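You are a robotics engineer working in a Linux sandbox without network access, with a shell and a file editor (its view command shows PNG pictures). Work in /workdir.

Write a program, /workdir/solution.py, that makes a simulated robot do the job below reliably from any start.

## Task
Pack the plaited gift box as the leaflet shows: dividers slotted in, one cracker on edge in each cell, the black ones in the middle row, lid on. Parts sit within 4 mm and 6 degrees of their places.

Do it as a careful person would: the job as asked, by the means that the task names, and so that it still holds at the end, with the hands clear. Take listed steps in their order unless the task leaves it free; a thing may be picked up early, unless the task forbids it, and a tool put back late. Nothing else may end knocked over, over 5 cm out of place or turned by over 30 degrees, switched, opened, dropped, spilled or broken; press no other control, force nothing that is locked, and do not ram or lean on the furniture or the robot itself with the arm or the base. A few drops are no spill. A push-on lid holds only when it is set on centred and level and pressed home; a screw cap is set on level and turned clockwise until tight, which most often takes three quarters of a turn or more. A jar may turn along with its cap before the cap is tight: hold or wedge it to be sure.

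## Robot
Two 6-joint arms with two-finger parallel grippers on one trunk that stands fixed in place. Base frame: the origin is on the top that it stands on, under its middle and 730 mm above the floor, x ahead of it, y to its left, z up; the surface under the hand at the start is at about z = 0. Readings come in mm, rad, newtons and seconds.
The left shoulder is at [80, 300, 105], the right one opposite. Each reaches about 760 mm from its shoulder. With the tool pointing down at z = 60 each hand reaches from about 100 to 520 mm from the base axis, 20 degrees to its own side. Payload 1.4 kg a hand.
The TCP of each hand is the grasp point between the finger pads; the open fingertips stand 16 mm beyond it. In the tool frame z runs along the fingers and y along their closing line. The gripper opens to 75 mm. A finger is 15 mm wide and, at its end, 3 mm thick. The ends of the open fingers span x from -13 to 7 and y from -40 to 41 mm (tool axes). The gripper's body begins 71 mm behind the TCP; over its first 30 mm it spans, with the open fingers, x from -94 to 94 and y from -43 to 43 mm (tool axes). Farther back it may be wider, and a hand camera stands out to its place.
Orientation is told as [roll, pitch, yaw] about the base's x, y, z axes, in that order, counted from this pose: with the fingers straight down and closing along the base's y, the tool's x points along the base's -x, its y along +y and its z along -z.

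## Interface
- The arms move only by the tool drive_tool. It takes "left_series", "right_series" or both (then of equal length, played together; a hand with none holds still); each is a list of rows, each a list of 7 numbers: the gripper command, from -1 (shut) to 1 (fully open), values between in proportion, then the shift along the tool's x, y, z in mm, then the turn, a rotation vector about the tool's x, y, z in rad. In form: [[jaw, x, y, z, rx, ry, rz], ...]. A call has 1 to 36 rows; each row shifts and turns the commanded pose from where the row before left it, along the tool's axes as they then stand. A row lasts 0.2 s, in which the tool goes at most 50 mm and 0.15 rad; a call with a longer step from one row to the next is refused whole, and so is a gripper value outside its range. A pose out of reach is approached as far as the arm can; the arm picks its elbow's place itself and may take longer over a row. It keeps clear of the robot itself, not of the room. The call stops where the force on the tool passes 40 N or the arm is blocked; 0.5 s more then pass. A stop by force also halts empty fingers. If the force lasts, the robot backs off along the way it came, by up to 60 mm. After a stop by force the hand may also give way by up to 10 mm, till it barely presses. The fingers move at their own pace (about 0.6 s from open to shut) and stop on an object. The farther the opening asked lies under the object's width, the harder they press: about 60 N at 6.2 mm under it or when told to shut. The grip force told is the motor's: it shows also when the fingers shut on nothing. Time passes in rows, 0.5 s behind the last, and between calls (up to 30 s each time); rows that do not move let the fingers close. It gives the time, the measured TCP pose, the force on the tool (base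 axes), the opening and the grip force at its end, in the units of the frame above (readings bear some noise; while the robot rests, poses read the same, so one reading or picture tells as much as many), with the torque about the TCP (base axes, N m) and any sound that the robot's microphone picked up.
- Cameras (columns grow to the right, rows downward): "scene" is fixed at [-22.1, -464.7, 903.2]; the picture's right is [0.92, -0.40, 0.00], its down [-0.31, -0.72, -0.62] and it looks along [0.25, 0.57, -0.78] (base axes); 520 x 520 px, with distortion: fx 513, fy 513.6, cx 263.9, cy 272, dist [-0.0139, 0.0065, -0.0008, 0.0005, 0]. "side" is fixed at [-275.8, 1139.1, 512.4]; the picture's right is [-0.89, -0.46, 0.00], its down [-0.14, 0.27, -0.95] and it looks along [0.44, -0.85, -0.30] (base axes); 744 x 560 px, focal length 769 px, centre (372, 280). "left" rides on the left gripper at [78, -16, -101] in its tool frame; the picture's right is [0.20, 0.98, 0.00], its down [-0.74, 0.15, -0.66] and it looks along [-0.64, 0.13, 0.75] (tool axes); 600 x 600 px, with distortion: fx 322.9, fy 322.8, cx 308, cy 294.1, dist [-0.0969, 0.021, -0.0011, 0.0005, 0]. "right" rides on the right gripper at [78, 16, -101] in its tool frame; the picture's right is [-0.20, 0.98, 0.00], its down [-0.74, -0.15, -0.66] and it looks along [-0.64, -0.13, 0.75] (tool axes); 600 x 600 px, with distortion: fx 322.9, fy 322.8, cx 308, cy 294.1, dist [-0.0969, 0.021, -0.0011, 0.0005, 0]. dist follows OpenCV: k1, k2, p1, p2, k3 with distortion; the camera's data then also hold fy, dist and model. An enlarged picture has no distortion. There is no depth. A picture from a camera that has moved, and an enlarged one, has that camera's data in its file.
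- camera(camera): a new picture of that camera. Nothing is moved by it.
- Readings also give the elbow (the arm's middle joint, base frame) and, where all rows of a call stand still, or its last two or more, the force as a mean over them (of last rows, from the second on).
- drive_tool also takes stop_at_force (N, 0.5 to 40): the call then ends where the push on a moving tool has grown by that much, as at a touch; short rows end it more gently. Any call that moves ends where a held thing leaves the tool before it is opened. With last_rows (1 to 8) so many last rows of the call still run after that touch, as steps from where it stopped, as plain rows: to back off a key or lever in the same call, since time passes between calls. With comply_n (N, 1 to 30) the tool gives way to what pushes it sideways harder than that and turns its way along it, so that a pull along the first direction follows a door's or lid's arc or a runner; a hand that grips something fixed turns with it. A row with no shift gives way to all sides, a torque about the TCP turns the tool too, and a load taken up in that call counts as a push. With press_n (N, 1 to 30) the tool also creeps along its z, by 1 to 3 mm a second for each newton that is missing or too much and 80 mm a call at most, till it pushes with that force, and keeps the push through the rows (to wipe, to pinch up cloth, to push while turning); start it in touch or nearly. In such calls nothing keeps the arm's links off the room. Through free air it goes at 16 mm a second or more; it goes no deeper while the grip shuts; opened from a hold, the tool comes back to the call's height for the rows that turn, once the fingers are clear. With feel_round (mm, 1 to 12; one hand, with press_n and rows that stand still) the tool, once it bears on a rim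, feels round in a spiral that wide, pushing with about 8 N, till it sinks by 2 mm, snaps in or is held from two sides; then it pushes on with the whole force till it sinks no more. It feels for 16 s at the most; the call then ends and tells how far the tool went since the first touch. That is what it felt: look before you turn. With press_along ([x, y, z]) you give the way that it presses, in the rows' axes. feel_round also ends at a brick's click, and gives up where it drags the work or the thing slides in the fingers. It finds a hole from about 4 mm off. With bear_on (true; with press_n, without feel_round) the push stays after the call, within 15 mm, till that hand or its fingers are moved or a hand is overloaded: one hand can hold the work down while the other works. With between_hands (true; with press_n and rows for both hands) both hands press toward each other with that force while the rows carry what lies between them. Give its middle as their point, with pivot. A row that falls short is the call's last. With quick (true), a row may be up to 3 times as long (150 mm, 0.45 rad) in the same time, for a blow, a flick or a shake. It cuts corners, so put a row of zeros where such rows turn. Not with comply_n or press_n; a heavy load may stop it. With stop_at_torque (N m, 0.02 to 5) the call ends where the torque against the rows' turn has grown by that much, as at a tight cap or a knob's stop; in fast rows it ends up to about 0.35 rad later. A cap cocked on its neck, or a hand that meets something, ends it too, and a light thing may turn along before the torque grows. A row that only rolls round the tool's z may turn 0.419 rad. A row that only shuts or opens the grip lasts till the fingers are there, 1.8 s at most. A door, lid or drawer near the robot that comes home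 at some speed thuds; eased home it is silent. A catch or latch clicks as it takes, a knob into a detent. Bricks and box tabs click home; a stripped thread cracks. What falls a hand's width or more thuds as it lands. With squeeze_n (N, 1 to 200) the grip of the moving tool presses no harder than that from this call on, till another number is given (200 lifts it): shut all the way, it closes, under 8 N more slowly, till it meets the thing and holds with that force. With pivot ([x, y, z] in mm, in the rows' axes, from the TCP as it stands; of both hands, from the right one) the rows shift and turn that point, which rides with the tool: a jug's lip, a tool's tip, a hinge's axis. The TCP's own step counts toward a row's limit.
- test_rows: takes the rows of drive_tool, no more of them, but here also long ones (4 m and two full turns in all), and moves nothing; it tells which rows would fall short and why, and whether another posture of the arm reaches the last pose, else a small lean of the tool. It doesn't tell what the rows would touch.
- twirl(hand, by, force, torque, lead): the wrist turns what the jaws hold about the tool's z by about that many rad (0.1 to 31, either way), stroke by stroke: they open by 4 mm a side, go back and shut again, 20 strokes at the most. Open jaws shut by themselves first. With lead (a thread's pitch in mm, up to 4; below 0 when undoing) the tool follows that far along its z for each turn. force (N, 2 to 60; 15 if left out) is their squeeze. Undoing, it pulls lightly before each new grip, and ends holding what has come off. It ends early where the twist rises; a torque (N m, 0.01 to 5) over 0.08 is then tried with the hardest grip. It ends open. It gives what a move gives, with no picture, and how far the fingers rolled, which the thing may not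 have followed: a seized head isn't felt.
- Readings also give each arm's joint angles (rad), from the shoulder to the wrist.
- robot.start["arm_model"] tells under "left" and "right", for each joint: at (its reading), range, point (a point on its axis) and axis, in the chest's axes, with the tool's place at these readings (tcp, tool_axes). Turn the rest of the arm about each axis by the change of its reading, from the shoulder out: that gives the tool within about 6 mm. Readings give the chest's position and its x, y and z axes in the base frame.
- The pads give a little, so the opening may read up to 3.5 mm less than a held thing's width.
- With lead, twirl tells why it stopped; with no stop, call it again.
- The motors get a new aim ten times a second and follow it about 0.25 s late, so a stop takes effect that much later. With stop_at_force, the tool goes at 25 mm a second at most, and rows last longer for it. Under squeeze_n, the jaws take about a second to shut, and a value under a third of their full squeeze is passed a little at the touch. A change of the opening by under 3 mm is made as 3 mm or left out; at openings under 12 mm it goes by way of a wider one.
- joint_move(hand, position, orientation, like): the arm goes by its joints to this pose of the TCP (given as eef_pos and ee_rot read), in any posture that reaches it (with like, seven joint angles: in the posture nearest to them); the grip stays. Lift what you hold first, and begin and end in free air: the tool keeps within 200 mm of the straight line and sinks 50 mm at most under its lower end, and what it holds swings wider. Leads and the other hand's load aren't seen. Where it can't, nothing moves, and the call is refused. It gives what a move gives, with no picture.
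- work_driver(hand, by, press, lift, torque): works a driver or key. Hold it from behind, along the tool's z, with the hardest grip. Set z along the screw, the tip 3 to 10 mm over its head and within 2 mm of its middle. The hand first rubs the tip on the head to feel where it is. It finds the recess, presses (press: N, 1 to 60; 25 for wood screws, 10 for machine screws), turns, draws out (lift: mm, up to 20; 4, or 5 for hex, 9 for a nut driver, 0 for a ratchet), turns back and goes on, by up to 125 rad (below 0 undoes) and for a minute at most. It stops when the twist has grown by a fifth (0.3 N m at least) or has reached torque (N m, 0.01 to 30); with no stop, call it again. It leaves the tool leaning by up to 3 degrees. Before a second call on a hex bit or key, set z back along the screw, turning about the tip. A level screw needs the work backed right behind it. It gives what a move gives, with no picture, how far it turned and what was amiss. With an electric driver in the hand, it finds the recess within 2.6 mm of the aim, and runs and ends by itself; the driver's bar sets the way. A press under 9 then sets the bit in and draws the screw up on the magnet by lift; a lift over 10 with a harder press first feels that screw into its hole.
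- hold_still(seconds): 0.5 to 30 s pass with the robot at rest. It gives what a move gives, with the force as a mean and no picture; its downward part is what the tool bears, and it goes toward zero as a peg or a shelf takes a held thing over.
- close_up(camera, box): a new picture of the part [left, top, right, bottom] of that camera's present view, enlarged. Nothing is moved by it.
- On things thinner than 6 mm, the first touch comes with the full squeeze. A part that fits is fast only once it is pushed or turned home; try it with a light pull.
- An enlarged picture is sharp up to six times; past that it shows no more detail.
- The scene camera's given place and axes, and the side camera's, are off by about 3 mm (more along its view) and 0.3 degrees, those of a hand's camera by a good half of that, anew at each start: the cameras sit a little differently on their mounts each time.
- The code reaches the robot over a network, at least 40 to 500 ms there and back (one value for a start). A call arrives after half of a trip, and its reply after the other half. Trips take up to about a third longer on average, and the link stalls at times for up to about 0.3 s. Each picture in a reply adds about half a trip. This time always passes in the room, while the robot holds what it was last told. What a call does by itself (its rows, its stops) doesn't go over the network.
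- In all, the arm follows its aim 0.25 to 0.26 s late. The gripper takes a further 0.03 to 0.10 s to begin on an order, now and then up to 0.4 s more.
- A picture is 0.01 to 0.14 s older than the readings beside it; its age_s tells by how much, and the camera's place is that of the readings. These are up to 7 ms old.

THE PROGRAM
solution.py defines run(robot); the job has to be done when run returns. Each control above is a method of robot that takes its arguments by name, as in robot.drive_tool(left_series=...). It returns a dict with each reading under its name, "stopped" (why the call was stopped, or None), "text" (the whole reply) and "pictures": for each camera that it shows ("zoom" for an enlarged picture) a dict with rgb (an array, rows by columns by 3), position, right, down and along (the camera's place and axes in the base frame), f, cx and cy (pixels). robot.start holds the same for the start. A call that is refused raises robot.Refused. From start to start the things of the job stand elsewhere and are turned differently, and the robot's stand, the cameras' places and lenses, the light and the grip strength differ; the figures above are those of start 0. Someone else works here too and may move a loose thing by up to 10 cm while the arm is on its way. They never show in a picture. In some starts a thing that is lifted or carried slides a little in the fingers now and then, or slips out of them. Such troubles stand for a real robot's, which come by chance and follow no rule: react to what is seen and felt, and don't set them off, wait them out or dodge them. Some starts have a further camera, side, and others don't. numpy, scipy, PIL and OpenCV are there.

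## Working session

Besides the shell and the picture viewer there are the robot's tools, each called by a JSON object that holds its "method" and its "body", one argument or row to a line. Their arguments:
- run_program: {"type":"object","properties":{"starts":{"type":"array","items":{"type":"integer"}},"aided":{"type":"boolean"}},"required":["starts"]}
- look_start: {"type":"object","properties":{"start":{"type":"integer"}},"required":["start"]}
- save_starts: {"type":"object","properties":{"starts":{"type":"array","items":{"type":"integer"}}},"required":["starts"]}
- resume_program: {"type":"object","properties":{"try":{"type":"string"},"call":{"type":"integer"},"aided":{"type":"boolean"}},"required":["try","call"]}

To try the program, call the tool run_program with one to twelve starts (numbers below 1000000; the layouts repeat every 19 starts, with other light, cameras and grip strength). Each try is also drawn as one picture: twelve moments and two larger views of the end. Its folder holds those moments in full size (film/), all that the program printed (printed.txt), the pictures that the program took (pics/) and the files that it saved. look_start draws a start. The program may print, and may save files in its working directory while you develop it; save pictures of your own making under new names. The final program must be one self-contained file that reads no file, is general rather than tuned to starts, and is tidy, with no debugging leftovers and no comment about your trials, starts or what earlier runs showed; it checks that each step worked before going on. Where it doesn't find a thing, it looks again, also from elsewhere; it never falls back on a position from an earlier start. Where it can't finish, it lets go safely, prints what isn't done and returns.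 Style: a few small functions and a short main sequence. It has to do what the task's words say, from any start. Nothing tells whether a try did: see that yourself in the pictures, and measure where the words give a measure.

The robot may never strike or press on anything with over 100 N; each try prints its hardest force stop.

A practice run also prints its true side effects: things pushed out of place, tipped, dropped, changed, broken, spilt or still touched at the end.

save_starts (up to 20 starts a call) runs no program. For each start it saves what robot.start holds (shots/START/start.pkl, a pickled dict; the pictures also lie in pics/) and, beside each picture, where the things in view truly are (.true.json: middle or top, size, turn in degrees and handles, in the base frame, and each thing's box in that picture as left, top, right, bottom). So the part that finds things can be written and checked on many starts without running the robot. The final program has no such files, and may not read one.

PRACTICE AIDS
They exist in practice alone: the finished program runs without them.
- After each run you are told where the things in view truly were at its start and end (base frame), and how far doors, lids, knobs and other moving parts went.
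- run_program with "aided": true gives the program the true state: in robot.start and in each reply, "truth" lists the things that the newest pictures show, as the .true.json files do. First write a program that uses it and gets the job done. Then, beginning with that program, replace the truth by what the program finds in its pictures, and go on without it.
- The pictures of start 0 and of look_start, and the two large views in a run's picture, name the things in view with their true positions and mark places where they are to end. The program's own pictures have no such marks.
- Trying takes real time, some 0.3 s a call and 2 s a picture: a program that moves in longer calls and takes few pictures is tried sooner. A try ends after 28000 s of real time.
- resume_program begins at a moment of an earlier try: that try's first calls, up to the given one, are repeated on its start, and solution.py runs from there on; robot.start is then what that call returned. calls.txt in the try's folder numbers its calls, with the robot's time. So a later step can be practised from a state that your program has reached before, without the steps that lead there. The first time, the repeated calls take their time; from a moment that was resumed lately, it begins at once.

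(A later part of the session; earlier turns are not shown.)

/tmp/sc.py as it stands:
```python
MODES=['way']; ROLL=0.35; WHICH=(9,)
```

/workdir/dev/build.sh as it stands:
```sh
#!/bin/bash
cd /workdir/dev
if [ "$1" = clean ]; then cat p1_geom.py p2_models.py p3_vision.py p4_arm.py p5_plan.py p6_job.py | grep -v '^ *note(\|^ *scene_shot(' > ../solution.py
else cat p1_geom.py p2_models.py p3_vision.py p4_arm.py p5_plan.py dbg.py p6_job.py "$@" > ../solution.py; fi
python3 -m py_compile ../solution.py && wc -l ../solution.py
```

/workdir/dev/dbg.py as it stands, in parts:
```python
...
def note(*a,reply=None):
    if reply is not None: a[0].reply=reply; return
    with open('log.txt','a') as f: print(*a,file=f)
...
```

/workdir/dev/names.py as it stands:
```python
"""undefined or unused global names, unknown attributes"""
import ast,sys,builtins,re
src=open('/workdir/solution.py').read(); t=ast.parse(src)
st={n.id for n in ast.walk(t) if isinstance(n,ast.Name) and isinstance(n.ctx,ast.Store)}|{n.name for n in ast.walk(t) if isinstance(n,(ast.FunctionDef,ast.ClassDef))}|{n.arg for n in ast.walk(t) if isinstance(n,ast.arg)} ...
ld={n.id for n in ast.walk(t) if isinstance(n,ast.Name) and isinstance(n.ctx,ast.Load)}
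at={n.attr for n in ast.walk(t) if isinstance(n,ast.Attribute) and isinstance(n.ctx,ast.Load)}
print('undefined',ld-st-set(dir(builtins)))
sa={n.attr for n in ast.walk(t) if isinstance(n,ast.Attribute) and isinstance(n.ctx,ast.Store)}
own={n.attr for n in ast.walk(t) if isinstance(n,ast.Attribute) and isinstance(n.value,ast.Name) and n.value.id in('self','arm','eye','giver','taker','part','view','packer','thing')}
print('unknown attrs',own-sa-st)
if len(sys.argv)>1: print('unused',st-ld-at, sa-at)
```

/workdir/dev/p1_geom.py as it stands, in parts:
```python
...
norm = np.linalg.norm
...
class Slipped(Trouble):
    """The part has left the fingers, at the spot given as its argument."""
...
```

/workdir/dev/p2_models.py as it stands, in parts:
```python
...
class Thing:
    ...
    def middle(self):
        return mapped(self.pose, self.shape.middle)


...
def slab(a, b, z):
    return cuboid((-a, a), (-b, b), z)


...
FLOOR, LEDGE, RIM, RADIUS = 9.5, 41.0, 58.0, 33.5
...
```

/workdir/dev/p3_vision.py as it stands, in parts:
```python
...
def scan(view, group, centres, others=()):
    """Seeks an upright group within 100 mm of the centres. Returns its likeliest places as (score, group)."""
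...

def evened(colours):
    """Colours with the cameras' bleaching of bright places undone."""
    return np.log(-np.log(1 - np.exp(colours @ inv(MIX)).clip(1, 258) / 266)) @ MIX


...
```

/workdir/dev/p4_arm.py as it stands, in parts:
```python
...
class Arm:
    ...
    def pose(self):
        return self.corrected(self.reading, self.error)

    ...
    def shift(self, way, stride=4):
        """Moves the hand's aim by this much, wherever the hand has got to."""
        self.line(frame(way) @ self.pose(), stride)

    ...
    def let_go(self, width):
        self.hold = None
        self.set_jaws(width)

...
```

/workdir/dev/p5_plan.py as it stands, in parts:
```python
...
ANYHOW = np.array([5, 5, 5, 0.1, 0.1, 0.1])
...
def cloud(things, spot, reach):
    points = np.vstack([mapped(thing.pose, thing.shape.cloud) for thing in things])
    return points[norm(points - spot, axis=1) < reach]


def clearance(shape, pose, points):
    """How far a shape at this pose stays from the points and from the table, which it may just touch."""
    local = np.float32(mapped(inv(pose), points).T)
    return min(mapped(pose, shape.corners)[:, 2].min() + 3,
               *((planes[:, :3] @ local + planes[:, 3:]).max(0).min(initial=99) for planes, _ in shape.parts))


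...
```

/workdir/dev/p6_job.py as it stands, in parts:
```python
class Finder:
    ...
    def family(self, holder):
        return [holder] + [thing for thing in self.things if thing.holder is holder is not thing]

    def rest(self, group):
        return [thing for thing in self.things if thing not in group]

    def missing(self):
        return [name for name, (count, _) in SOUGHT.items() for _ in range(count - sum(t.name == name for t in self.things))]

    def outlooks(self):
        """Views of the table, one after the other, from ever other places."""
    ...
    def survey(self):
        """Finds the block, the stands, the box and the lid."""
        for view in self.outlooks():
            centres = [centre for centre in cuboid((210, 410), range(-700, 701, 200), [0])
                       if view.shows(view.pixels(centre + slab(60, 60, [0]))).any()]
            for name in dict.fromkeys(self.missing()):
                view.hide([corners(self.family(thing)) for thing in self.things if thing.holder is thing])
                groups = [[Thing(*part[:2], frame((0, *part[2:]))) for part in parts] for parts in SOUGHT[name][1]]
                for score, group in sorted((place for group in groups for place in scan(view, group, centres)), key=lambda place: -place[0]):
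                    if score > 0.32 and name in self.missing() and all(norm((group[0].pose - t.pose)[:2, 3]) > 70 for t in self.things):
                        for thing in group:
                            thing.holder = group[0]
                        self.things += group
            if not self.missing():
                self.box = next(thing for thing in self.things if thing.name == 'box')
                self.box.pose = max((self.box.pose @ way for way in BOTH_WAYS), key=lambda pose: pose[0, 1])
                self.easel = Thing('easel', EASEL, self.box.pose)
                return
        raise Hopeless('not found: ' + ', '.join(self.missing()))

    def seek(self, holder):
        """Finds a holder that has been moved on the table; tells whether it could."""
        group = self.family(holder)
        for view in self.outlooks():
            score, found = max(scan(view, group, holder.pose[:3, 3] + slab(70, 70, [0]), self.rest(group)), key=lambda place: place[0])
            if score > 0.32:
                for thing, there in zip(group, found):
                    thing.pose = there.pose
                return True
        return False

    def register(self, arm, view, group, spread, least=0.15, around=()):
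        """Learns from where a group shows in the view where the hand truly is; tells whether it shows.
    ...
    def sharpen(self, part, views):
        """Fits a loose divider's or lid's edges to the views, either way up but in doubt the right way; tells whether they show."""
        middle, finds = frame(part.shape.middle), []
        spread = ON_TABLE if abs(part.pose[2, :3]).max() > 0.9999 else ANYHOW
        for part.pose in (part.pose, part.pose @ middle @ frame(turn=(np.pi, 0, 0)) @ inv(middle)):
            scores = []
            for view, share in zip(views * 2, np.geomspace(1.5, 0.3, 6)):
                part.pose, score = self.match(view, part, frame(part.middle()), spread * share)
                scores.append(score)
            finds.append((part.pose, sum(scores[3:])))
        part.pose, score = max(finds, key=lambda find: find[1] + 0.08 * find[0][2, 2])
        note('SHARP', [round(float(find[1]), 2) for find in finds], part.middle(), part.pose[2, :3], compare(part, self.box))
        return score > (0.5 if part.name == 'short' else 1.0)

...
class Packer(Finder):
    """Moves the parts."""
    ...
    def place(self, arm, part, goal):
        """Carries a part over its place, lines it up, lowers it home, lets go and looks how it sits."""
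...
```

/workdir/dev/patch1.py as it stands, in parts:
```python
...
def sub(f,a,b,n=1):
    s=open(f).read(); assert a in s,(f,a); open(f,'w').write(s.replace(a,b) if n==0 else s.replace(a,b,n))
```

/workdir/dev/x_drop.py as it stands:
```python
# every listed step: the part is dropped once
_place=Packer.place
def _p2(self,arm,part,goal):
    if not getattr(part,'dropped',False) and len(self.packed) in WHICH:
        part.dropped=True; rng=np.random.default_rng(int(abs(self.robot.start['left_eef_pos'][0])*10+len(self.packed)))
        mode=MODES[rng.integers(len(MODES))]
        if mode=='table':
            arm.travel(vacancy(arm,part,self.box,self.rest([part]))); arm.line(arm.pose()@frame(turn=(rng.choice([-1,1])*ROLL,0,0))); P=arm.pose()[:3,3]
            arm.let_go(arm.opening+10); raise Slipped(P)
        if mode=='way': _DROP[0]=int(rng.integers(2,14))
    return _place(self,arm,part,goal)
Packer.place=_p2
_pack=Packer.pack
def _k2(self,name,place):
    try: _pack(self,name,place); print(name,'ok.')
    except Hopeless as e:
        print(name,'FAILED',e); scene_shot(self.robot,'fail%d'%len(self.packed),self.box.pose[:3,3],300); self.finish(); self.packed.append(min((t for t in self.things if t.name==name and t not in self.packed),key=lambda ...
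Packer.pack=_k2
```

```bash
cd /workdir; for r in 321 325 332 341; do echo "=========== $r"; awk '/FORCED/{f=1} f' runs/069_start$r/log.txt | grep -v "fing \|^  [lr] t" | sed 's/ | .*//; s/  */ /g' | cut -c1-150 | head -42; done
```

```text
=========== 321
FORCED DROP [277.6 18.2 156.9]
TROUBLE lid it slips out of the fingers
 T lid(-1,-1,78)y-90 t0 long(18,-2,32)y-90 t0 short(1,-2,32)y0 t0 black(1,36,44)y-90 t90 yellow(34,37,44)y-90 t90 black(1,-42,44)y-90 t90
 fit 296 box sc 0.46 n 1018 d [-3.2 1.5 2.8] [-0.1 0. 0.3]
 fit 297 box sc 0.52 n 161 d [-0.1 0.4 1.1] [-0.1 -0.3 -0.5]
 fit 298 box sc 0.46 n 1376 d [ 4. -1.4 0.5] [-0. 2.2 0.6]
 fit 299 box sc 0.39 n 441 d [-1.4 0.7 -0.3] [ 0.2 -0.3 -0.5]
 fit 300 box sc 0.36 n 451 d [ 4.2 2.4 -0.6] [-0.9 -0.9 -0.4]
 fit 301 box sc 0.38 n 194 d [-0.1 -0.1 0. ] [-0. 0. 0.1]
 fit 297 lid sc 0.30 n 498 d [ 0.1 3.6 -0.1] [ 0. 0. -0.1]
 fit 299 lid sc 0.26 n 701 d [-5.7 -6.3 -0.1] [-0. -0. 0.5]
 fit 301 lid sc 0.22 n 586 d [ 6.8 6.8 -0.1] [-0. -0. 0.1]
 fit 297 lid sc 0.26 n 498 d [-1. -4.1 -0. ] [-0. -0. -0.6]
 fit 299 lid sc 0.33 n 704 d [-5.6 1.7 -0. ] [-0. -0. 0.5]
 fit 301 lid sc 0.21 n 592 d [ 2.8 2.3 -0. ] [-0. 0. -0.9]
 fit 297 lid sc 0.31 n 186 d [ 1.1 -0.6 -0. ] [-0. -0. -0.1]
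 fit 299 lid sc 0.06 n 472 d [-1.8 15.2 -0. ] [-0. -0. 2.3]
 fit 301 lid sc 0.13 n 329 d [-11.8 0. -0. ] [-0. -0. -2.1]
 fit 297 lid sc 0.29 n 178 d [-1.9 6.5 -0. ] [0. 0. 0.]
 fit 299 lid sc 0.12 n 427 d [-0.7 -7.5 0. ] [-0. -0. 0.3]
 fit 301 lid sc 0.12 n 329 d [ 2.5 1. -0. ] [-0. 0. -0.5]
SHARP [0.8, 0.54] [282.6 24.3 83.2] [-0. 0. 1.] true-est [ 4. 1.7 -5.2] y0 t0
 scan 302 lid [(0.34, 308.0, 36.0, 90), (0.33, 308.0, 54.0, -90), (0.33, 307.0, 54.0, -89)]
== lid right True [ 0.3 0. -1. ] 27.5 [308. 36.2 0. ] [0. 0. 1.]
 T lid(-3,-1,79)y-90 t1 long(16,-1,33)y-90 t1 long(-19,-1,33)y-90 t1 short(-1,-2,33)y0 t1 black(0,36,45)y-90 t91 yellow(33,37,45)y-90 t91 pink(-35,38,
 fit 303 lid sc 0.15 n 344 d [-9.4 3.4 17.6] [4.3 0.3 2.7]
 fit 303 lid sc 0.12 n 314 d [-16.9 4.5 -3.2] [2.1 4.1 1.6]
 fit 303 lid sc 0.12 n 276 d [-10.7 3.7 1.4] [2.3 2.1 1.6]
 fit 303 lid sc 0.14 n 295 d [ 5.8 4.2 11. ] [ 2.5 -1.1 1.4]
 fit 303 lid sc 0.04 n 349 d [-1.7 4.8 9.7] [ 3.6 -0.1 0.8]
 fit 303 lid sc 0.14 n 243 d [4.9 5. 9.7] [ 1.8 -1.8 1.3]
 fit 303 lid sc 0.15 n 222 d [-7.2 -3.3 -5. ] [-0.8 2. -0.1]
 fit 303 lid sc 0.03 n 369 d [-4.1 -0.9 -1.7] [-0.6 1. 0.9]
 fit 303 lid sc 0.07 n 437 d [ -4.8 -10.9 14.7] [ 3.3 0.2 -0.8]
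 fit 303 lid sc 0.15 n 264 d [-17.1 5.6 -2.4] [3.3 3.4 2.2]
 fit 303 lid sc 0.13 n 292 d [-3. 2.4 3.4] [ 1.2 -0.1 0.9]
 fit 303 lid sc 0.11 n 316 d [-4.7 7.2 5.1] [ 1.2 -0.6 -0.2]
 fit 303 lid sc 0.11 n 432 d [-3.7 2.1 12.2] [ 2.2 -0.6 -1.4]
 fit 303 lid sc 0.15 n 210 d [-2.2 2. -0.3] [-0.5 0.3 0.7]
 fit 303 lid sc 0.13 n 259 d [-3.6 5.1 3.8] [ 1. 1.2 -0.5]
 fit 303 lid sc 0.11 n 241 d [-11.8 1.3 11.4] [ 0.5 3.5 -0.1]
 fit 303 lid sc 0.18 n 182 d [ 0.1 1.9 -1.3] [ 0. -0. 0.4]
=========== 325
FORCED DROP [288. -98.1 163.2]
TROUBLE lid it slips out of the fingers
 T lid(-7,-8,93)y-89 t9
 fit 319 box sc 0.34 n 1221 d [-22. 15.7 -12.4] [-5.2 -3.8 -0.8]
 fit 320 box sc 0.56 n 306 d [-2.5 0.1 -2.1] [-0.2 -0.5 0. ]
 fit 321 box sc 0.24 n 1157 d [ 9.7 -2.1 -0.1] [ 2.4 2. -0.5]
 fit 322 box sc 0.28 n 209 d [ 0.5 -1.6 2. ] [-0. 0.3 -0.3]
 fit 323 box sc 0.36 n 1183 d [ 2.7 -3.5 11. ] [4.5 2.6 0.8]
 fit 324 box sc 0.40 n 410 d [-1.5 -0.1 0.5] [ 0.2 -0.2 -0.1]
 fit 320 lid sc 0.23 n 540 d [ -0.6 -13.4 0.1] [-0. 0. -0.8]
 fit 322 lid sc 0.18 n 580 d [-9.5 6. 0. ] [ 0. -0. 5.]
 fit 324 lid sc 0.24 n 663 d [ 7.2 -3.7 0. ] [ 0. 0. -9.3]
 fit 320 lid sc 0.23 n 546 d [ 2.3 -2.3 0. ] [-0. 0. 4.4]
 fit 322 lid sc 0.08 n 560 d [-0.1 1.9 0. ] [-0. 0. -3.2]
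 fit 324 lid sc 0.24 n 663 d [-2.2 0.3 -0. ] [ 0. -0. -1.2]
 fit 320 lid sc 0.37 n 295 d [-1.7 -9.9 0.1] [ 0. -0.1 -0.1]
 fit 322 lid sc 0.12 n 308 d [ 1.6 -6.5 -0.1] [0. 0. 4.3]
 fit 324 lid sc 0.05 n 448 d [-3.8 -0.7 -0. ] [ 0. -0. -11.5]
 fit 320 lid sc 0.38 n 295 d [2.1 7.1 0. ] [-0. -0. 7.2]
 fit 322 lid sc 0.09 n 324 d [ 1.1 -0.3 -0. ] [ 0. -0. 4.3]
 fit 324 lid sc 0.05 n 453 d [-0.2 0.3 0. ] [-0. 0. -1.4]
SHARP [0.56, 0.52] [ 291.9 -106.7 83.7] [ 0. -0. 1.] true-est [-3.7 -4.5 9.3] y1 t9
 scan 325 lid [(0.26, 324.0, -131.0, 88), (0.26, 324.0, -132.0, 88), (0.25, 324.0, -144.0, -92)]
 scan 326 lid [(0.06, 139.0, 68.0, 90), (0.06, 139.0, 70.0, -90), (0.06, 139.0, 68.0, -90)]
 fit 327 box sc 0.19 n 2465 d [18. 2. 2.1] [ 4.8 1.3 -1. ]
 scan 327 lid [(0.21, 297.0, -35.0, -83), (0.21, 297.0, -35.0, 97), (0.14, 306.0, -59.0, -98)]
 fit 328 box sc 0.00 n 0 d [0. 0. 0.] [0. 0. 0.]
 scan 328 lid [(0.0, 122.0, -264.0, 0), (0.0, 122.0, -264.0, 30), (0.0, 122.0, -264.0, 60)]
 fit 329 box sc 0.48 n 434 d [ 1.7 -7.5 -6.3] [-3.9 -0.5 1.9]
 scan 329 lid [(0.14, 294.0, -258.0, 17), (0.14, 295.0, -258.0, 17), (0.14, 273.0, -236.0, -72)]
 fit 330 box sc 0.18 n 2981 d [-3.3 2.2 -0.6] [-1. 0.3 -1.7]
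 scan 330 lid [(0.22, 281.0, -105.0, -89), (0.18, 309.0, -105.0, 88), (0.16, 314.0, -106.0, -95)]
 fit 331 box sc 0.19 n 2836 d [-1.8 3.2 -7.3] [-0.5 0.1 -1.4]
 fit 332 box sc 0.16 n 2636 d [-1. 10.1 -0.4] [ 2.2 -0. -1.6]
 fit 333 box sc 0.19 n 2952 d [3.2 3.3 2.5] [-0.2 0.9 -0.9]
FOUND lid h[331, 332, 333] in lid at [ 80. 154.4 35.5] z-row [ 0. 0. 100.] 
FOUND lid h[331, 332, 333] in lid at [178.6 269.9 35.5] z-row [ 0. 0. 100.] 
FOUND lid h[334] in lid at [ 35.5 -53.1 35.5] z-row [ 0. 0. 100.] 
 fit 335 box sc 0.21 n 2112 d [-7.9 1.2 -2.2] [ 0.4 -1.7 3.2]
 fit 336 box sc 0.06 n 1094 d [ 0.2 3.9 -3.6] [ 0.9 -0.1 0.4]
 T lid(-6,-6,93)y-90 t9 pink(-35,-40,44)y90 t90 black(-1,-39,44)y90 t90 yellow(35,-42,44)y90 t90
 fit 337 box sc 0.18 n 1822 d [-1.5 -2. 3. ] [ 2.6 0.2 -0.7]
=========== 332
FORCED DROP [279.3 -87.2 163.6]
TROUBLE lid it slips out of the fingers
 T lid(0,9,85)y-90 t6 yellow(36,37,44)y-91 t90 pink(-38,38,44)y-90 t90 pink(-37,-40,44)y90 t90 yellow(35,-42,44)y90 t90 box(1,0,32)y-90 t0
 fit 280 box sc 0.47 n 1072 d [-1.9 -0.2 -0.7] [-0.7 -0. 0.3]
 fit 281 box sc 0.55 n 383 d [-1.6 -0.3 -1.3] [-0.1 -0.3 -0.2]
 fit 282 box sc 0.45 n 947 d [ 1.3 3.9 -2.4] [ 0.6 0.1 -0.2]
 fit 283 box sc 0.44 n 206 d [-0.4 -0.8 0.1] [ 0.2 -0.1 -0.1]
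 fit 284 box sc 0.45 n 1251 d [ 3.7 -4.2 4.5] [-0.1 1.9 0.5]
 fit 285 box sc 0.43 n 435 d [-2.3 0.4 1.3] [ 0. -0.2 -0.1]
 fit 281 lid sc 0.27 n 596 d [ 1.2 11.3 -0.1] [-0. 0. 2.9]
 fit 283 lid sc 0.10 n 575 d [ -2. -10.7 -0.1] [-0. -0. -4.1]
 fit 285 lid sc 0.19 n 729 d [-5.4 5.4 -0.1] [-0. -0. 0.7]
 fit 281 lid sc 0.25 n 605 d [6.9 4.2 0. ] [-0. -0. 2.4]
 fit 283 lid sc 0.12 n 577 d [0.2 5.4 0. ] [-0. -0. 1.7]
 fit 285 lid sc 0.27 n 668 d [2. 0.3 0. ] [-0. 0. 4.]
 fit 281 lid sc 0.15 n 290 d [-13.7 11.6 -0. ] [-0. -0. 3.5]
 fit 283 lid sc 0.14 n 358 d [ 1.3 0.4 -0.1] [0. 0. 0.7]
 fit 285 lid sc 0.10 n 461 d [ 6.2 -4.2 0. ] [ 0. 0. -0.5]
 fit 281 lid sc 0.15 n 290 d [-7.4 3.7 -0. ] [-0. 0. -0.2]
 fit 283 lid sc 0.14 n 358 d [ 1.2 0.5 -0. ] [0. 0. 0.6]
 fit 285 lid sc 0.14 n 437 d [ 1.3 -0.5 0. ] [-0. 0. 3.2]
SHARP [0.64, 0.43] [287.8 -70.1 83.2] [0. 0. 1.] true-est [ 6.3 -4.8 1.8] y0 t6
 scan 286 lid [(0.27, 321.0, -142.0, 93), (0.26, 321.0, -136.0, -88), (0.26, 321.0, -134.0, -87)]
 scan 287 lid [(0.23, 363.0, -195.0, 95), (0.23, 362.0, -193.0, 95), (0.23, 363.0, -197.0, 96)]
 fit 288 box sc 0.22 n 2305 d [-0.6 4.1 -3.9] [-0.2 1.8 -0.9]
 scan 288 lid [(0.2, 288.0, -227.0, -89), (0.2, 288.0, -229.0, 91), (0.19, 288.0, -227.0, 91)]
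 fit 289 box sc 0.00 n 0 d [0. 0. 0.] [0. 0. 0.]
 scan 289 lid [(0.0, 113.0, -253.0, 0), (0.0, 113.0, -253.0, 30), (0.0, 113.0, -253.0, 60)]
 fit 290 box sc 0.51 n 422 d [-2.3 2.2 -1.1] [-0. 0.9 3.1]
 scan 290 lid [(0.18, 277.0, -269.0, 20), (0.13, 305.0, -258.0, -159), (0.13, 305.0, -258.0, 21)]
 fit 291 box sc 0.24 n 2485 d [-11. 3.6 0.7] [-0.9 -2.5 -3.2]
 scan 291 lid [(0.18, 303.0, -115.0, -1), (0.18, 304.0, -115.0, 179), (0.18, 303.0, -115.0, 179)]
 fit 292 box sc 0.21 n 2454 d [-2.5 3.1 -3.2] [-0.1 -0.1 -0.2]
 fit 293 box sc 0.24 n 2587 d [ 4.5 -1.3 1.5] [0.3 0.9 0.2]
 fit 294 box sc 0.27 n 2900 d [ 0.7 -5.4 2.5] [0.6 0.7 0.1]
FOUND lid h[292, 293, 294] in lid at [67.7 71. 35.5] z-row [ 0. 0. 100.] 
 T lid(8,9,90)y-90 t7 long(20,-1,35)y-90 t5 long(-15,-1,38)y-90 t5 short(3,-1,36)y0 t5 box(2,-1,36)y-90 t5
 fit 295 box sc 0.18 n 2007 d [-10.1 1.4 -1.7] [-0.6 -2.2 -0.9]
 fit 296 box sc 0.06 n 1387 d [-0.1 3.4 -0. ] [ 1.2 -0. -0.3]
 T lid(82,9,96)y-85 t61 yellow(64,37,42)y-90 t29 yellow(64,-43,42)y90 t151
 fit 297 box sc 0.15 n 1639 d [-5.8 -8.2 -9.6] [ 1.6 0.4 -2. ]
 fit 298 box sc 0.08 n 626 d [-0.1 1. -0.3] [-0.2 -0. 0. ]
=========== 341
FORCED DROP [280.9 -67.2 167.9]
TROUBLE lid it slips out of the fingers
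 T lid(191,-17,36)y-90 t156 short(1,-1,32)y0 t0 yellow(34,38,43)y-90 t90 yellow(36,-39,44)y-90 t90
 fit 298 box sc 0.37 n 1340 d [-0.4 -2.1 15.6] [1.2 1.5 0.3]
 fit 299 box sc 0.53 n 371 d [ 0.1 0.4 -1.5] [ 0.1 -0.2 0.1]
 fit 300 box sc 0.33 n 982 d [-3.8 2.4 -1.7] [ 0.2 -1. 0.2]
 fit 301 box sc 0.45 n 190 d [ 0.9 -0.3 0.1] [-0. 0.3 -0.2]
 fit 302 box sc 0.31 n 1582 d [-3.6 1.4 -1.8] [-0.3 -0.7 -0.8]
 fit 303 box sc 0.35 n 611 d [ 2. -1.4 0.6] [0.2 0.1 0.5]
 fit 299 lid sc 0.08 n 659 d [8.3 6.4 0. ] [-0. -0. 0.]
 fit 301 lid sc 0.07 n 542 d [ 9.3 -4. -0. ] [ 0. -0. 0.6]
 fit 303 lid sc 0.06 n 743 d [ 0.4 -6.4 -0. ] [-0. 0. -0.2]
 fit 299 lid sc 0.08 n 647 d [7.2 1. 0. ] [-0. -0. -0.2]
 fit 301 lid sc 0.09 n 556 d [-7.4 -0.2 0. ] [0. 0. 0.2]
 fit 303 lid sc 0.07 n 743 d [ 0.3 -1. -0. ] [-0. 0. -0.1]
 fit 299 lid sc 0.16 n 380 d [ 6.4 10. 0.2] [-0. -0. 0.2]
 fit 301 lid sc 0.04 n 358 d [ 1.3 -6.7 -0. ] [ 0. 0. -5.2]
 fit 303 lid sc 0.05 n 548 d [-11.8 -2.2 -0. ] [ 0. -0. 3.6]
 fit 299 lid sc 0.11 n 326 d [ 6.1 8.7 -0. ] [-0. 0. 1.3]
 fit 301 lid sc 0.03 n 358 d [0.5 0.1 0. ] [-0. -0. 0.9]
 fit 303 lid sc 0.04 n 578 d [ 0.9 -0.5 0. ] [-0. 0. 0.4]
SHARP [0.24, 0.19] [252.3 -37. 83.5] [-0. 0. 1.] 
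 scan 304 lid [(0.24, 237.0, -194.0, 6), (0.23, 434.0, -67.0, 92), (0.23, 271.0, -190.0, 6)]
 scan 305 lid [(0.14, 442.0, -30.0, -155), (0.13, 441.0, -33.0, -157), (0.13, 430.0, -36.0, 25)]
 fit 306 box sc 0.30 n 2421 d [15.4 -2.8 14.2] [ 7.4 -1.3 -2. ]
 scan 306 lid [(0.37, 241.0, -28.0, -94), (0.37, 241.0, -28.0, 86), (0.31, 247.0, -26.0, -90)]
== lid right True [-0.4 0. -0.9] 36 [240.5 -27.5 0. ] [0. 0. 1.]
 fit 307 lid sc 0.29 n 186 d [-1.6 -1.1 -0.3] [ 1.3 -0.4 3.9]
 fit 307 lid sc 0.07 n 404 d [ 2.2 2. 10.7] [ 1.4 -1.3 3.2]
 fit 307 lid sc 0.24 n 137 d [-6.5 -0.7 -3.1] [-0.5 1.7 0.9]
 fit 307 lid sc 0.36 n 136 d [ 9.9 -0.4 -8.5] [ 0. -1.8 4.2]
 fit 307 lid sc 0.03 n 193 d [ 1.8 -0. -1.7] [-0.1 0. 0. ]
 fit 307 lid sc 0.12 n 120 d [ 1.2 -7.6 -3.3] [-1.5 -0.3 -0.1]
 fit 307 lid sc 0.10 n 93 d [-11. 0.3 -3.1] [0.1 1.7 0.4]
 fit 307 lid sc 0.08 n 229 d [-8.1 -1.4 -5.2] [-1.8 1.9 1.2]
 fit 307 lid sc 0.11 n 265 d [ 2.8 3.8 -3.6] [-1.6 -0.4 0.7]
 fit 307 lid sc 0.39 n 74 d [-11. -1.6 -6.3] [-1.9 2.5 1.9]
 fit 307 lid sc 0.36 n 66 d [ 0.3 -3.4 -3.1] [-3.1 1. -0.6]
 fit 307 lid sc 0.22 n 150 d [ 5.8 -1.5 -6.8] [-2. -0.2 -1.3]
 fit 307 lid sc 0.13 n 224 d [13.2 0.7 -3.8] [-0.7 -2. -4. ]
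 fit 307 lid sc 0.06 n 293 d [-4. 1. 3.3] [1.6 0.6 0.7]
 fit 307 lid sc 0.03 n 168 d [ 0.1 -0.2 0.2] [ 0.1 0. -0.1]
```

```bash
cd /workdir; grep -n "^==\|GRIP\|AGAIN\|FOUND\|TROUBLE\|^      T " runs/069_start341/log.txt | sed 's/ | .*//; s/  */ /g' | cut -c1-170 | awk '/== black/{f=1} f' | head -50
```

```text
455:== black right True [-0.3 0. -0.9] 43 [178. 178.2 38.5] [0. 0. 1.]
525:GRIP [ 0.7 0.2 -0.6 0. 0. 0. ] mount [1.3 0.4 2. ] 16
617: T black(1,36,44)y-90 t90
625: T black(1,36,43)y-90 t90
648:FOUND black h[110, 112, 114] in box at [ 1. 37.1 42.7] z-row [ -0. 0. 100.] true-est [ 0.1 -1. 0.3] y0 t90
649:== black right True [-0.2 0. -1. ] 43 [ 259.2 -219.1 38.5] [0. 0. 1.]
718:GRIP [-0.7 0.6 -0.4 0.3 0. -0.1] mount [1.3 0.4 2. ] 44
806: T black(1,-43,45)y-90 t90
811: T black(1,-40,44)y-90 t90
815:AGAIN
876: T black(2,-42,43)y-90 t90
906:FOUND black h[157, 159, 161] in black at [ 1.3 -42.3 43.2] z-row [ -0. -5. 100.] true-est [ 1.3 0.3 -0.2] y0 t90
907:== yellow left True [ 0.2 0. -1. ] 43 [225.7 209.3 38.5] [0. 0. 1.]
981:GRIP [-0.1 0.2 -0.2 -0.1 -0.1 -0.2] mount [-0.6 2.6 1.5] 80
1073: T yellow(36,38,43)y-90 t89
1081: T yellow(35,38,43)y-90 t90
1104:FOUND yellow h[189, 191, 193] in yellow at [35.4 38.2 42.5] z-row [ -0. 1. 100.] true-est [0.8 1.4 0.4] y0 t90
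1105:== yellow right True [-0.2 0. -1. ] 43 [ 315. -213.8 38.5] [0. 0. 1.]
1139:GRIP [ 0.2 0.2 -0.9 0. -0.2 0.2] mount [1.3 0.4 1.9] 72
1231: T yellow(36,-41,43)y-90 t90
1239: T black(1,36,44)y-90 t90 yellow(36,-42,43)y-90 t90
1262:FOUND yellow h[220, 222, 224] in box at [ 35.3 -41.3 43.3] z-row [ 0. 0. 100.] true-est [-0.3 -0.3 -0.3] y0 t90
1263:== pink right True [-0.2 0. -1. ] 43 [ 203.5 -224.4 38.5] [0. 0. 1.]
1296:GRIP [ 0.3 -0.2 0.7 -0. 0. 0.1] mount [1.4 0.4 1.8] 100
1388: T pink(-35,40,44)y-90 t89
1396: T pink(-35,39,44)y-90 t90
1419:FOUND pink h[251, 253, 255] in pink at [-35.2 39.1 44.2] z-row [ 0. 2. 100.] true-est [-0.9 -0.9 -0.2] y0 t90
1420:== pink left True [ 0.2 0. -1. ] 43 [276.7 232.5 38.5] [0. 0. 1.]
1454:GRIP [0.4 0.1 0.8 0.3 0.2 0. ] mount [-0.7 2.6 1.5] 108
1551: T pink(-34,-43,45)y-90 t89
1559: T pink(-35,-43,43)y-90 t90
1582:FOUND pink h[282, 284, 286] in pink at [-34.6 -40.7 43.9] z-row [ -0. -7. 100.] true-est [-1.3 1.5 -0.7] y0 t90
1583:== lid right True [-0.2 0. -1. ] 36 [ 414.2 -234.3 0. ] [0. 0. 1.]
1621:GRIP [ 0.5 0.3 0.2 -0.1 0.2 -0. ] mount [1.4 0.4 1.8] 130
1626: T lid(179,-200,66)y-90 t0
1634:TROUBLE lid it slips out of the fingers
1638: T lid(191,-17,36)y-90 t156 short(1,-1,32)y0 t0 yellow(34,38,43)y-90 t90 yellow(36,-39,44)y-90 t90
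1682:== lid right True [-0.4 0. -0.9] 36 [240.5 -27.5 0. ] [0. 0. 1.]
1728:== lid right True [-0.3 0. -1. ] 27.5 [248.4 18. 0. ] [0. 0. 1.]
1782: T black(2,-43,44)y-90 t90 yellow(36,-41,43)y-90 t90
1787: T yellow(34,38,44)y-90 t90 pink(-35,-43,44)y-90 t90 black(2,-46,44)y-90 t90 yellow(37,-44,43)y-93 t90
1797:TROUBLE lid the hand is held up
1800: T black(0,-46,43)y-86 t90
1838:== lid right True [-0.5 0. -0.9] 27.5 [238.7 -84.4 0. ] [0. 0. 1.]
1880:TROUBLE lid the lid cannot be seen where expected
1905:== lid right True [ 0. 0. -1.] 27.5 [234.3 -35.2 0. ] [0. 0. 1.]
1950:== lid right True [ 0.3 0. -0.9] 27.5 [229.1 6.3 0. ] [0. 0. 1.]
2000: T black(1,36,43)y-90 t90
2009: T black(1,36,43)y-90 t91
2021:GRIP [-1.9 -0.7 -6.5 0.2 -0. 0.1] mount [1.5 0.4 1.4] 198
```

```bash
cd /workdir/dev; cat > /tmp/p.py <<'EOF'
from patch1 import sub
sub('p6_job.py','''        group = self.family(holder)
        for view in self.outlooks():
            score, found = max(scan(view, group, holder.pose[:3, 3] + slab(70, 70, [0]), self.rest(group)), key=lambda place: place[0])
            if score > 0.32:
                for thing, there in zip(group, found):
                    thing.pose = there.pose
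                return True
        return False
''','''        group = self.family(holder)
        others = self.rest(group)
        for view in self.outlooks():
            for found in scan(view, [group], holder.pose[:3, 3] + slab(70, 70, [0]), others):
                if clearance(holder.shape, found[0].pose, cloud(others, found[0].middle(), 150)) > -12:
                    for thing, there in zip(group, found):
                        thing.pose = there.pose
                    return True
        return False
''')
sub('p6_job.py','''                for score, group in sorted((place for group in groups for place in scan(view, group, centres)), key=lambda place: -place[0]):
                    if score > 0.32 and name in self.missing() and all(norm((group[0].pose - t.pose)[:2, 3]) > 70 for t in self.things):
''','''                for group in likely(view, groups, centres):
                    if name in self.missing() and all(norm((group[0].pose - thing.pose)[:2, 3]) > 70 for thing in self.things):
''')
sub('p6_job.py','for found in scan(view, [group],','for found in likely(view, [group],')
sub('p3_vision.py','''def evened(colours):''','''def likely(view, groups, centres, others=()):
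    """The groups at those places near the centres where they show well, the best first."""
    places = [place for group in groups for place in scan(view, group, centres, others)]
    return [group for score, group in sorted(places, key=lambda place: -place[0]) if score > 0.32]


def evened(colours):''')
sub('p6_job.py','''ON_TABLE if abs(part.pose[2, :3]).max() > 0.9999 else ANYHOW''','''ON_TABLE if abs(part.pose[2, :3]).max() > 0.9999 and part.pose[2, 3] < LEDGE else ANYHOW''')
EOF
PYTHONPATH=. python3 /tmp/p.py; cd ..; dev/build.sh x_drop.py /tmp/sc.py; python3 dev/names.py u; for r in 321 325 327 332; do grep -n "" runs/069_start$r/calls.txt | wc -l; grep "FORCED" -B3 runs/069_start$r/log.txt | grep "^  [lr] t" | tail -1 | cut -c1-60; done
```

```text
1617 ../solution.py
undefined set()
unknown attrs {'args'}
unused {None, 'truth', '_', '_ROBOT', 'run', '_tm', '__getattr__', '__str__'} {'dropped', 'quiet'}
902
955
949
926
```

```bash
cd /workdir; cat > /tmp/sc.py <<'EOF'
MODES=['way']; ROLL=0.35; WHICH=()
STEPS=STEPS[-1:]
_lower=Packer.lower
def _l2(self,eye,arm,part,goal,offset):
    if not getattr(part,'dropped',False):
        part.dropped=True; rng=np.random.default_rng(int(abs(self.robot.start['left_eef_pos'][0])*10))
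        arm.shift((*rng.normal(size=2)*6,-rng.uniform(0,20))); P=arm.pose()[:3,3]; arm.let_go(arm.opening+8); note('FORCED DROP',P); raise Slipped(P)
    return _lower(self,eye,arm,part,goal,offset)
Packer.lower=_l2
EOF
dev/build.sh x_drop.py /tmp/sc.py; python3 dev/names.py
```

```text
1625 ../solution.py
undefined set()
unknown attrs {'args'}
```

{"method": "run_program", "body": {
  "starts": [321,325,327,332,341,342,343,344],
  "aided": true
}}

```text
start 321: the program ran to its end; ended at 453 s after 162 calls; force stops 0; side effects: none; picture: runs/070_start321/film.png
truly, at the start (base frame, mm): plaited lid middle [441.0, -96.0, 36.0], turned -96.0 degrees; long cream divider middle [449.0, 204.0, 27.0], turned -99.0 degrees; long cream divider middle [486.0, 199.0, 27.0], turned -99.0 degrees; short brown divider middle [411.0, 210.0, 27.0], turned -99.0 degrees; black fried cracker middle [180.0, 247.0, 38.0], turned -93.0 degrees; yellow fried cracker middle [236.0, 244.0, 38.0], turned -93.0 degrees; pink fried cracker middle [292.0, 241.0, 38.0], turned -93.0 degrees; pink fried cracker middle [173.0, -175.0, 38.0], turned -93.0 degrees; black fried cracker middle [228.0, -178.0, 38.0], turned -93.0 degrees; yellow fried cracker middle [284.0, -181.0, 38.0], turned -93.0 degrees; slotted block middle [449.0, 204.0, 9.0], turned -99.0 degrees; orange crank wheel middle [308.0, 395.0, 23.0], turned -90.0 degrees; clear lid middle [445.0, 440.0, 13.0], turned -90.0 degrees; cooling stand middle [236.0, 244.0, 17.0], turned -93.0 degrees; brass bush middle [235.0, 420.0, 5.0], turned -90.0 degrees; cooling stand middle [228.0, -178.0, 17.0], turned -93.0 degrees
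truly, at the end (base frame, mm): plaited lid middle [291.0, 20.0, 78.0], turned -90.0 degrees; long cream divider middle [449.0, 204.0, 27.0], turned -99.0 degrees; long cream divider middle [486.0, 199.0, 27.0], turned -99.0 degrees; short brown divider middle [411.0, 210.0, 27.0], turned -99.0 degrees; black fried cracker middle [180.0, 247.0, 38.0], turned -93.0 degrees; yellow fried cracker middle [236.0, 244.0, 38.0], turned -93.0 degrees; pink fried cracker middle [292.0, 241.0, 38.0], turned -93.0 degrees; pink fried cracker middle [173.0, -175.0, 38.0], turned -93.0 degrees; black fried cracker middle [228.0, -178.0, 38.0], turned -93.0 degrees; yellow fried cracker middle [284.0, -181.0, 38.0], turned -93.0 degrees
Trouble with the lid part: it slips out of the fingers.
lid ok.

start 325: the program ran to its end; ended at 257 s after 117 calls; force stops 0; side effects: none; picture: runs/070_start325/film.png
truly, at the start (base frame, mm): plaited lid middle [457.0, -212.0, 36.0], turned -92.0 degrees; long cream divider middle [461.0, 15.0, 27.0], turned -84.0 degrees; long cream divider middle [499.0, 19.0, 27.0], turned -84.0 degrees; short brown divider middle [423.0, 11.0, 27.0], turned -84.0 degrees; black fried cracker middle [239.0, 162.0, 38.0], turned -104.0 degrees; yellow fried cracker middle [293.0, 148.0, 38.0], turned -104.0 degrees; pink fried cracker middle [348.0, 135.0, 38.0], turned -104.0 degrees; pink fried cracker middle [225.0, -293.0, 38.0], turned -71.0 degrees; black fried cracker middle [278.0, -276.0, 38.0], turned -71.0 degrees; yellow fried cracker middle [332.0, -258.0, 38.0], turned -71.0 degrees; clear lid middle [445.0, 340.0, 13.0], turned -90.0 degrees; orange crank wheel middle [308.0, 295.0, 23.0], turned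 -90.0 degrees; white gear middle [320.0, 390.0, 6.0], turned -90.0 degrees; cooling stand middle [278.0, -276.0, 17.0], turned -71.0 degrees; brass bush middle [235.0, 320.0, 5.0], turned -90.0 degrees; cooling stand middle [293.0, 148.0, 17.0], turned -104.0 degrees
truly, at the end (base frame, mm): plaited lid middle [290.0, -80.0, 78.0], turned -90.0 degrees; long cream divider middle [461.0, 15.0, 27.0], turned -84.0 degrees; long cream divider middle [499.0, 19.0, 27.0], turned -84.0 degrees; short brown divider middle [423.0, 11.0, 27.0], turned -84.0 degrees; black fried cracker middle [239.0, 162.0, 38.0], turned -104.0 degrees; yellow fried cracker middle [293.0, 148.0, 38.0], turned -104.0 degrees; pink fried cracker middle [348.0, 135.0, 38.0], turned -104.0 degrees; pink fried cracker middle [225.0, -293.0, 38.0], turned -71.0 degrees; black fried cracker middle [278.0, -276.0, 38.0], turned -71.0 degrees; yellow fried cracker middle [332.0, -258.0, 38.0], turned -71.0 degrees
Trouble with the lid part: it slips out of the fingers.
lid ok.

start 327: the program ran to its end; ended at 260 s after 113 calls; force stops 0; side effects: none; picture: runs/070_start327/film.png
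truly, at the start (base frame, mm): plaited lid middle [468.0, -190.0, 36.0], turned -91.0 degrees; long cream divider middle [449.0, 171.0, 27.0], turned -76.0 degrees; long cream divider middle [486.0, 180.0, 27.0], turned -76.0 degrees; short brown divider middle [412.0, 162.0, 27.0], turned -76.0 degrees; black fried cracker middle [146.0, 217.0, 38.0], turned -103.0 degrees; yellow fried cracker middle [201.0, 205.0, 38.0], turned -103.0 degrees; pink fried cracker middle [256.0, 192.0, 38.0], turned -103.0 degrees; pink fried cracker middle [249.0, -229.0, 38.0], turned -71.0 degrees; black fried cracker middle [302.0, -211.0, 38.0], turned -71.0 degrees; yellow fried cracker middle [355.0, -193.0, 38.0], turned -71.0 degrees; orange crank wheel middle [308.0, 395.0, 23.0], turned -90.0 degrees; cooling stand middle [302.0, -211.0, 17.0], turned -71.0 degrees; slotted block middle [449.0, 171.0, 9.0], turned -76.0 degrees; clear lid middle [445.0, 440.0, 13.0], turned -90.0 degrees; brass bush middle [235.0, 420.0, 5.0], turned -90.0 degrees; white gear middle [320.0, 490.0, 6.0], turned -90.0 degrees
truly, at the end (base frame, mm): plaited lid middle [292.0, 22.0, 78.0], turned -90.0 degrees; long cream divider middle [449.0, 171.0, 27.0], turned -76.0 degrees; long cream divider middle [486.0, 180.0, 27.0], turned -76.0 degrees; short brown divider middle [412.0, 162.0, 27.0], turned -76.0 degrees; black fried cracker middle [146.0, 217.0, 38.0], turned -103.0 degrees; yellow fried cracker middle [201.0, 205.0, 38.0], turned -103.0 degrees; pink fried cracker middle [256.0, 192.0, 38.0], turned -103.0 degrees; pink fried cracker middle [249.0, -229.0, 38.0], turned -71.0 degrees; black fried cracker middle [302.0, -211.0, 38.0], turned -71.0 degrees; yellow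 fried cracker middle [355.0, -193.0, 38.0], turned -71.0 degrees
Trouble with the lid part: it slips out of the fingers.
lid ok.

start 332: the program ran to its end; ended at 644 s after 198 calls; force stops 0; side effects: none; picture: runs/070_start332/film.png
truly, at the start (base frame, mm): plaited lid middle [442.0, -306.0, 36.0], turned -97.0 degrees; long cream divider middle [453.0, 121.0, 27.0], turned -88.0 degrees; long cream divider middle [491.0, 122.0, 27.0], turned -88.0 degrees; short brown divider middle [415.0, 119.0, 27.0], turned -88.0 degrees; black fried cracker middle [134.0, 72.0, 38.0], turned -81.0 degrees; yellow fried cracker middle [190.0, 80.0, 38.0], turned -81.0 degrees; pink fried cracker middle [245.0, 89.0, 38.0], turned -81.0 degrees; pink fried cracker middle [220.0, -317.0, 38.0], turned -66.0 degrees; black fried cracker middle [271.0, -294.0, 38.0], turned -66.0 degrees; yellow fried cracker middle [322.0, -271.0, 38.0], turned -66.0 degrees; clear lid middle [445.0, 340.0, 13.0], turned -90.0 degrees; orange crank wheel middle [308.0, 295.0, 23.0], turned -90.0 degrees; white gear middle [320.0, 390.0, 6.0], turned -90.0 degrees; cooling stand middle [271.0, -294.0, 17.0], turned -66.0 degrees; brass bush middle [235.0, 320.0, 5.0], turned -90.0 degrees; slotted block middle [453.0, 121.0, 9.0], turned -88.0 degrees
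truly, at the end (base frame, mm): plaited lid middle [291.0, -33.0, 94.0], turned -82.0 degrees; long cream divider middle [453.0, 121.0, 27.0], turned -88.0 degrees; long cream divider middle [491.0, 122.0, 27.0], turned -88.0 degrees; short brown divider middle [415.0, 119.0, 27.0], turned -88.0 degrees; black fried cracker middle [134.0, 73.0, 39.0], turned -81.0 degrees; yellow fried cracker middle [189.0, 82.0, 39.0], turned -81.0 degrees; pink fried cracker middle [245.0, 91.0, 39.0], turned -81.0 degrees; pink fried cracker middle [220.0, -317.0, 38.0], turned -66.0 degrees; black fried cracker middle [271.0, -294.0, 38.0], turned -66.0 degrees; yellow fried cracker middle [322.0, -271.0, 38.0], turned -66.0 degrees
Trouble with the lid part: it slips out of the fingers.
lid FAILED it is not to be found

start 341: the program ran to its end; ended at 605 s after 157 calls; force stops 0; side effects: none; picture: runs/070_start341/film.png
truly, at the start (base frame, mm): plaited lid middle [420.0, -230.0, 36.0], turned -90.0 degrees; long cream divider middle [405.0, 144.0, 27.0], turned -96.0 degrees; long cream divider middle [443.0, 140.0, 27.0], turned -96.0 degrees; short brown divider middle [367.0, 148.0, 27.0], turned -96.0 degrees; black fried cracker middle [184.0, 181.0, 38.0], turned -66.0 degrees; yellow fried cracker middle [235.0, 204.0, 38.0], turned -66.0 degrees; pink fried cracker middle [286.0, 226.0, 38.0], turned -66.0 degrees; pink fried cracker middle [211.0, -221.0, 38.0], turned -84.0 degrees; black fried cracker middle [266.0, -215.0, 38.0], turned -84.0 degrees; yellow fried cracker middle [322.0, -210.0, 38.0], turned -84.0 degrees; clear lid middle [395.0, 390.0, 13.0], turned -90.0 degrees; orange crank wheel middle [258.0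, 345.0, 23.0], turned -90.0 degrees; slotted block middle [405.0, 144.0, 9.0], turned -96.0 degrees; cooling stand middle [266.0, -215.0, 17.0], turned -84.0 degrees; cooling stand middle [235.0, 204.0, 17.0], turned -66.0 degrees; white gear middle [270.0, 440.0, 6.0], turned -90.0 degrees
truly, at the end (base frame, mm): plaited lid middle [279.0, -62.0, 79.0], turned -111.0 degrees; long cream divider middle [405.0, 144.0, 27.0], turned -96.0 degrees; long cream divider middle [443.0, 140.0, 27.0], turned -96.0 degrees; short brown divider middle [367.0, 148.0, 27.0], turned -96.0 degrees; black fried cracker middle [184.0, 181.0, 38.0], turned -66.0 degrees; yellow fried cracker middle [235.0, 204.0, 38.0], turned -66.0 degrees; pink fried cracker middle [286.0, 226.0, 38.0], turned -66.0 degrees; pink fried cracker middle [211.0, -221.0, 38.0], turned -84.0 degrees; black fried cracker middle [266.0, -215.0, 38.0], turned -84.0 degrees; yellow fried cracker middle [322.0, -210.0, 38.0], turned -84.0 degrees
Trouble with the lid part: it slips out of the fingers.
lid FAILED it is not to be found

start 342: the program ran to its end; ended at 193 s after 53 calls; force stops 0; side effects: none; picture: runs/070_start342/film.png
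truly, at the start (base frame, mm): plaited lid middle [433.0, -148.0, 36.0], turned -78.0 degrees; long cream divider middle [449.0, 294.0, 27.0], turned -95.0 degrees; long cream divider middle [487.0, 290.0, 27.0], turned -95.0 degrees; short brown divider middle [411.0, 297.0, 27.0], turned -95.0 degrees; black fried cracker middle [149.0, 237.0, 38.0], turned -73.0 degrees; yellow fried cracker middle [202.0, 254.0, 38.0], turned -73.0 degrees; pink fried cracker middle [255.0, 271.0, 38.0], turned -73.0 degrees; pink fried cracker middle [134.0, -159.0, 38.0], turned -60.0 degrees; black fried cracker middle [183.0, -131.0, 38.0], turned -60.0 degrees; yellow fried cracker middle [231.0, -102.0, 38.0], turned -60.0 degrees; slotted block middle [449.0, 294.0, 9.0], turned -95.0 degrees; orange crank wheel middle [308.0, 445.0, 23.0], turned -90.0 degrees; cooling stand middle [202.0, 254.0, 17.0], turned -73.0 degrees; clear lid middle [445.0, 490.0, 13.0], turned -90.0 degrees; brass bush middle [235.0, 470.0, 5.0], turned -90.0 degrees; plaited gift box middle [290.0, 70.0, 32.0], turned -90.0 degrees
truly, at the end (base frame, mm): plaited lid middle [288.0, 71.0, 78.0], turned -90.0 degrees; long cream divider middle [449.0, 294.0, 27.0], turned -95.0 degrees; long cream divider middle [487.0, 290.0, 27.0], turned -95.0 degrees; short brown divider middle [411.0, 297.0, 27.0], turned -95.0 degrees; black fried cracker middle [149.0, 237.0, 38.0], turned -73.0 degrees; yellow fried cracker middle [202.0, 254.0, 38.0], turned -73.0 degrees; pink fried cracker middle [255.0, 271.0, 38.0], turned -73.0 degrees; pink fried cracker middle [134.0, -159.0, 38.0], turned -60.0 degrees; black fried cracker middle [183.0, -131.0, 38.0], turned -60.0 degrees; yellow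 fried cracker middle [231.0, -102.0, 38.0], turned -60.0 degrees
Trouble with the lid part: it slips out of the fingers.
lid ok.

start 343: the program ran to its end; ended at 609 s after 181 calls; force stops 0; side effects: none; picture: runs/070_start343/film.png
truly, at the start (base frame, mm): plaited lid middle [448.0, -90.0, 36.0], turned -80.0 degrees; long cream divider middle [439.0, 143.0, 27.0], turned -94.0 degrees; long cream divider middle [477.0, 141.0, 27.0], turned -94.0 degrees; short brown divider middle [401.0, 145.0, 27.0], turned -94.0 degrees; black fried cracker middle [176.0, 124.0, 38.0], turned -53.0 degrees; yellow fried cracker middle [221.0, 158.0, 38.0], turned -53.0 degrees; pink fried cracker middle [266.0, 191.0, 38.0], turned -53.0 degrees; pink fried cracker middle [190.0, -185.0, 38.0], turned -116.0 degrees; black fried cracker middle [240.0, -210.0, 38.0], turned -116.0 degrees; yellow fried cracker middle [290.0, -235.0, 38.0], turned -116.0 degrees; orange crank wheel middle [308.0, 345.0, 23.0], turned -90.0 degrees; clear lid middle [445.0, 390.0, 13.0], turned -90.0 degrees; slotted block middle [439.0, 143.0, 9.0], turned -94.0 degrees; white gear middle [320.0, 440.0, 6.0], turned -90.0 degrees; cooling stand middle [240.0, -210.0, 17.0], turned -116.0 degrees; brass bush middle [235.0, 370.0, 5.0], turned -90.0 degrees
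truly, at the end (base frame, mm): plaited lid middle [219.0, 3.0, 65.0], turned -119.0 degrees; long cream divider middle [439.0, 143.0, 27.0], turned -94.0 degrees; long cream divider middle [477.0, 141.0, 27.0], turned -94.0 degrees; short brown divider middle [401.0, 145.0, 27.0], turned -94.0 degrees; black fried cracker middle [176.0, 125.0, 38.0], turned -53.0 degrees; yellow fried cracker middle [221.0, 158.0, 38.0], turned -53.0 degrees; pink fried cracker middle [266.0, 191.0, 38.0], turned -53.0 degrees; pink fried cracker middle [190.0, -185.0, 38.0], turned -116.0 degrees; black fried cracker middle [240.0, -210.0, 38.0], turned -116.0 degrees; yellow fried cracker middle [290.0, -235.0, 38.0], turned -116.0 degrees
Trouble with the lid part: it slips out of the fingers.
lid FAILED it is not to be found

start 344: the program ran to its end; ended at 262 s after 115 calls; force stops 0; side effects: none; picture: runs/070_start344/film.png
truly, at the start (base frame, mm): plaited lid middle [457.0, -212.0, 36.0], turned -92.0 degrees; long cream divider middle [461.0, 15.0, 27.0], turned -84.0 degrees; long cream divider middle [499.0, 19.0, 27.0], turned -84.0 degrees; short brown divider middle [423.0, 11.0, 27.0], turned -84.0 degrees; black fried cracker middle [239.0, 162.0, 38.0], turned -104.0 degrees; yellow fried cracker middle [293.0, 148.0, 38.0], turned -104.0 degrees; pink fried cracker middle [348.0, 135.0, 38.0], turned -104.0 degrees; pink fried cracker middle [225.0, -293.0, 38.0], turned -71.0 degrees; black fried cracker middle [278.0, -276.0, 38.0], turned -71.0 degrees; yellow fried cracker middle [332.0, -258.0, 38.0], turned -71.0 degrees; clear lid middle [445.0, 340.0, 13.0], turned -90.0 degrees; orange crank wheel middle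 [308.0, 295.0, 23.0], turned -90.0 degrees; white gear middle [320.0, 390.0, 6.0], turned -90.0 degrees; cooling stand middle [278.0, -276.0, 17.0], turned -71.0 degrees; brass bush middle [235.0, 320.0, 5.0], turned -90.0 degrees; cooling stand middle [293.0, 148.0, 17.0], turned -104.0 degrees
truly, at the end (base frame, mm): plaited lid middle [289.0, -79.0, 78.0], turned -89.0 degrees; long cream divider middle [461.0, 15.0, 27.0], turned -84.0 degrees; long cream divider middle [499.0, 19.0, 27.0], turned -84.0 degrees; short brown divider middle [423.0, 11.0, 27.0], turned -84.0 degrees; black fried cracker middle [239.0, 162.0, 38.0], turned -104.0 degrees; yellow fried cracker middle [293.0, 148.0, 38.0], turned -104.0 degrees; pink fried cracker middle [348.0, 135.0, 38.0], turned -104.0 degrees; pink fried cracker middle [225.0, -293.0, 38.0], turned -71.0 degrees; black fried cracker middle [278.0, -276.0, 38.0], turned -71.0 degrees; yellow fried cracker middle [332.0, -258.0, 38.0], turned -71.0 degrees
Trouble with the lid part: it slips out of the fingers.
lid ok.
```

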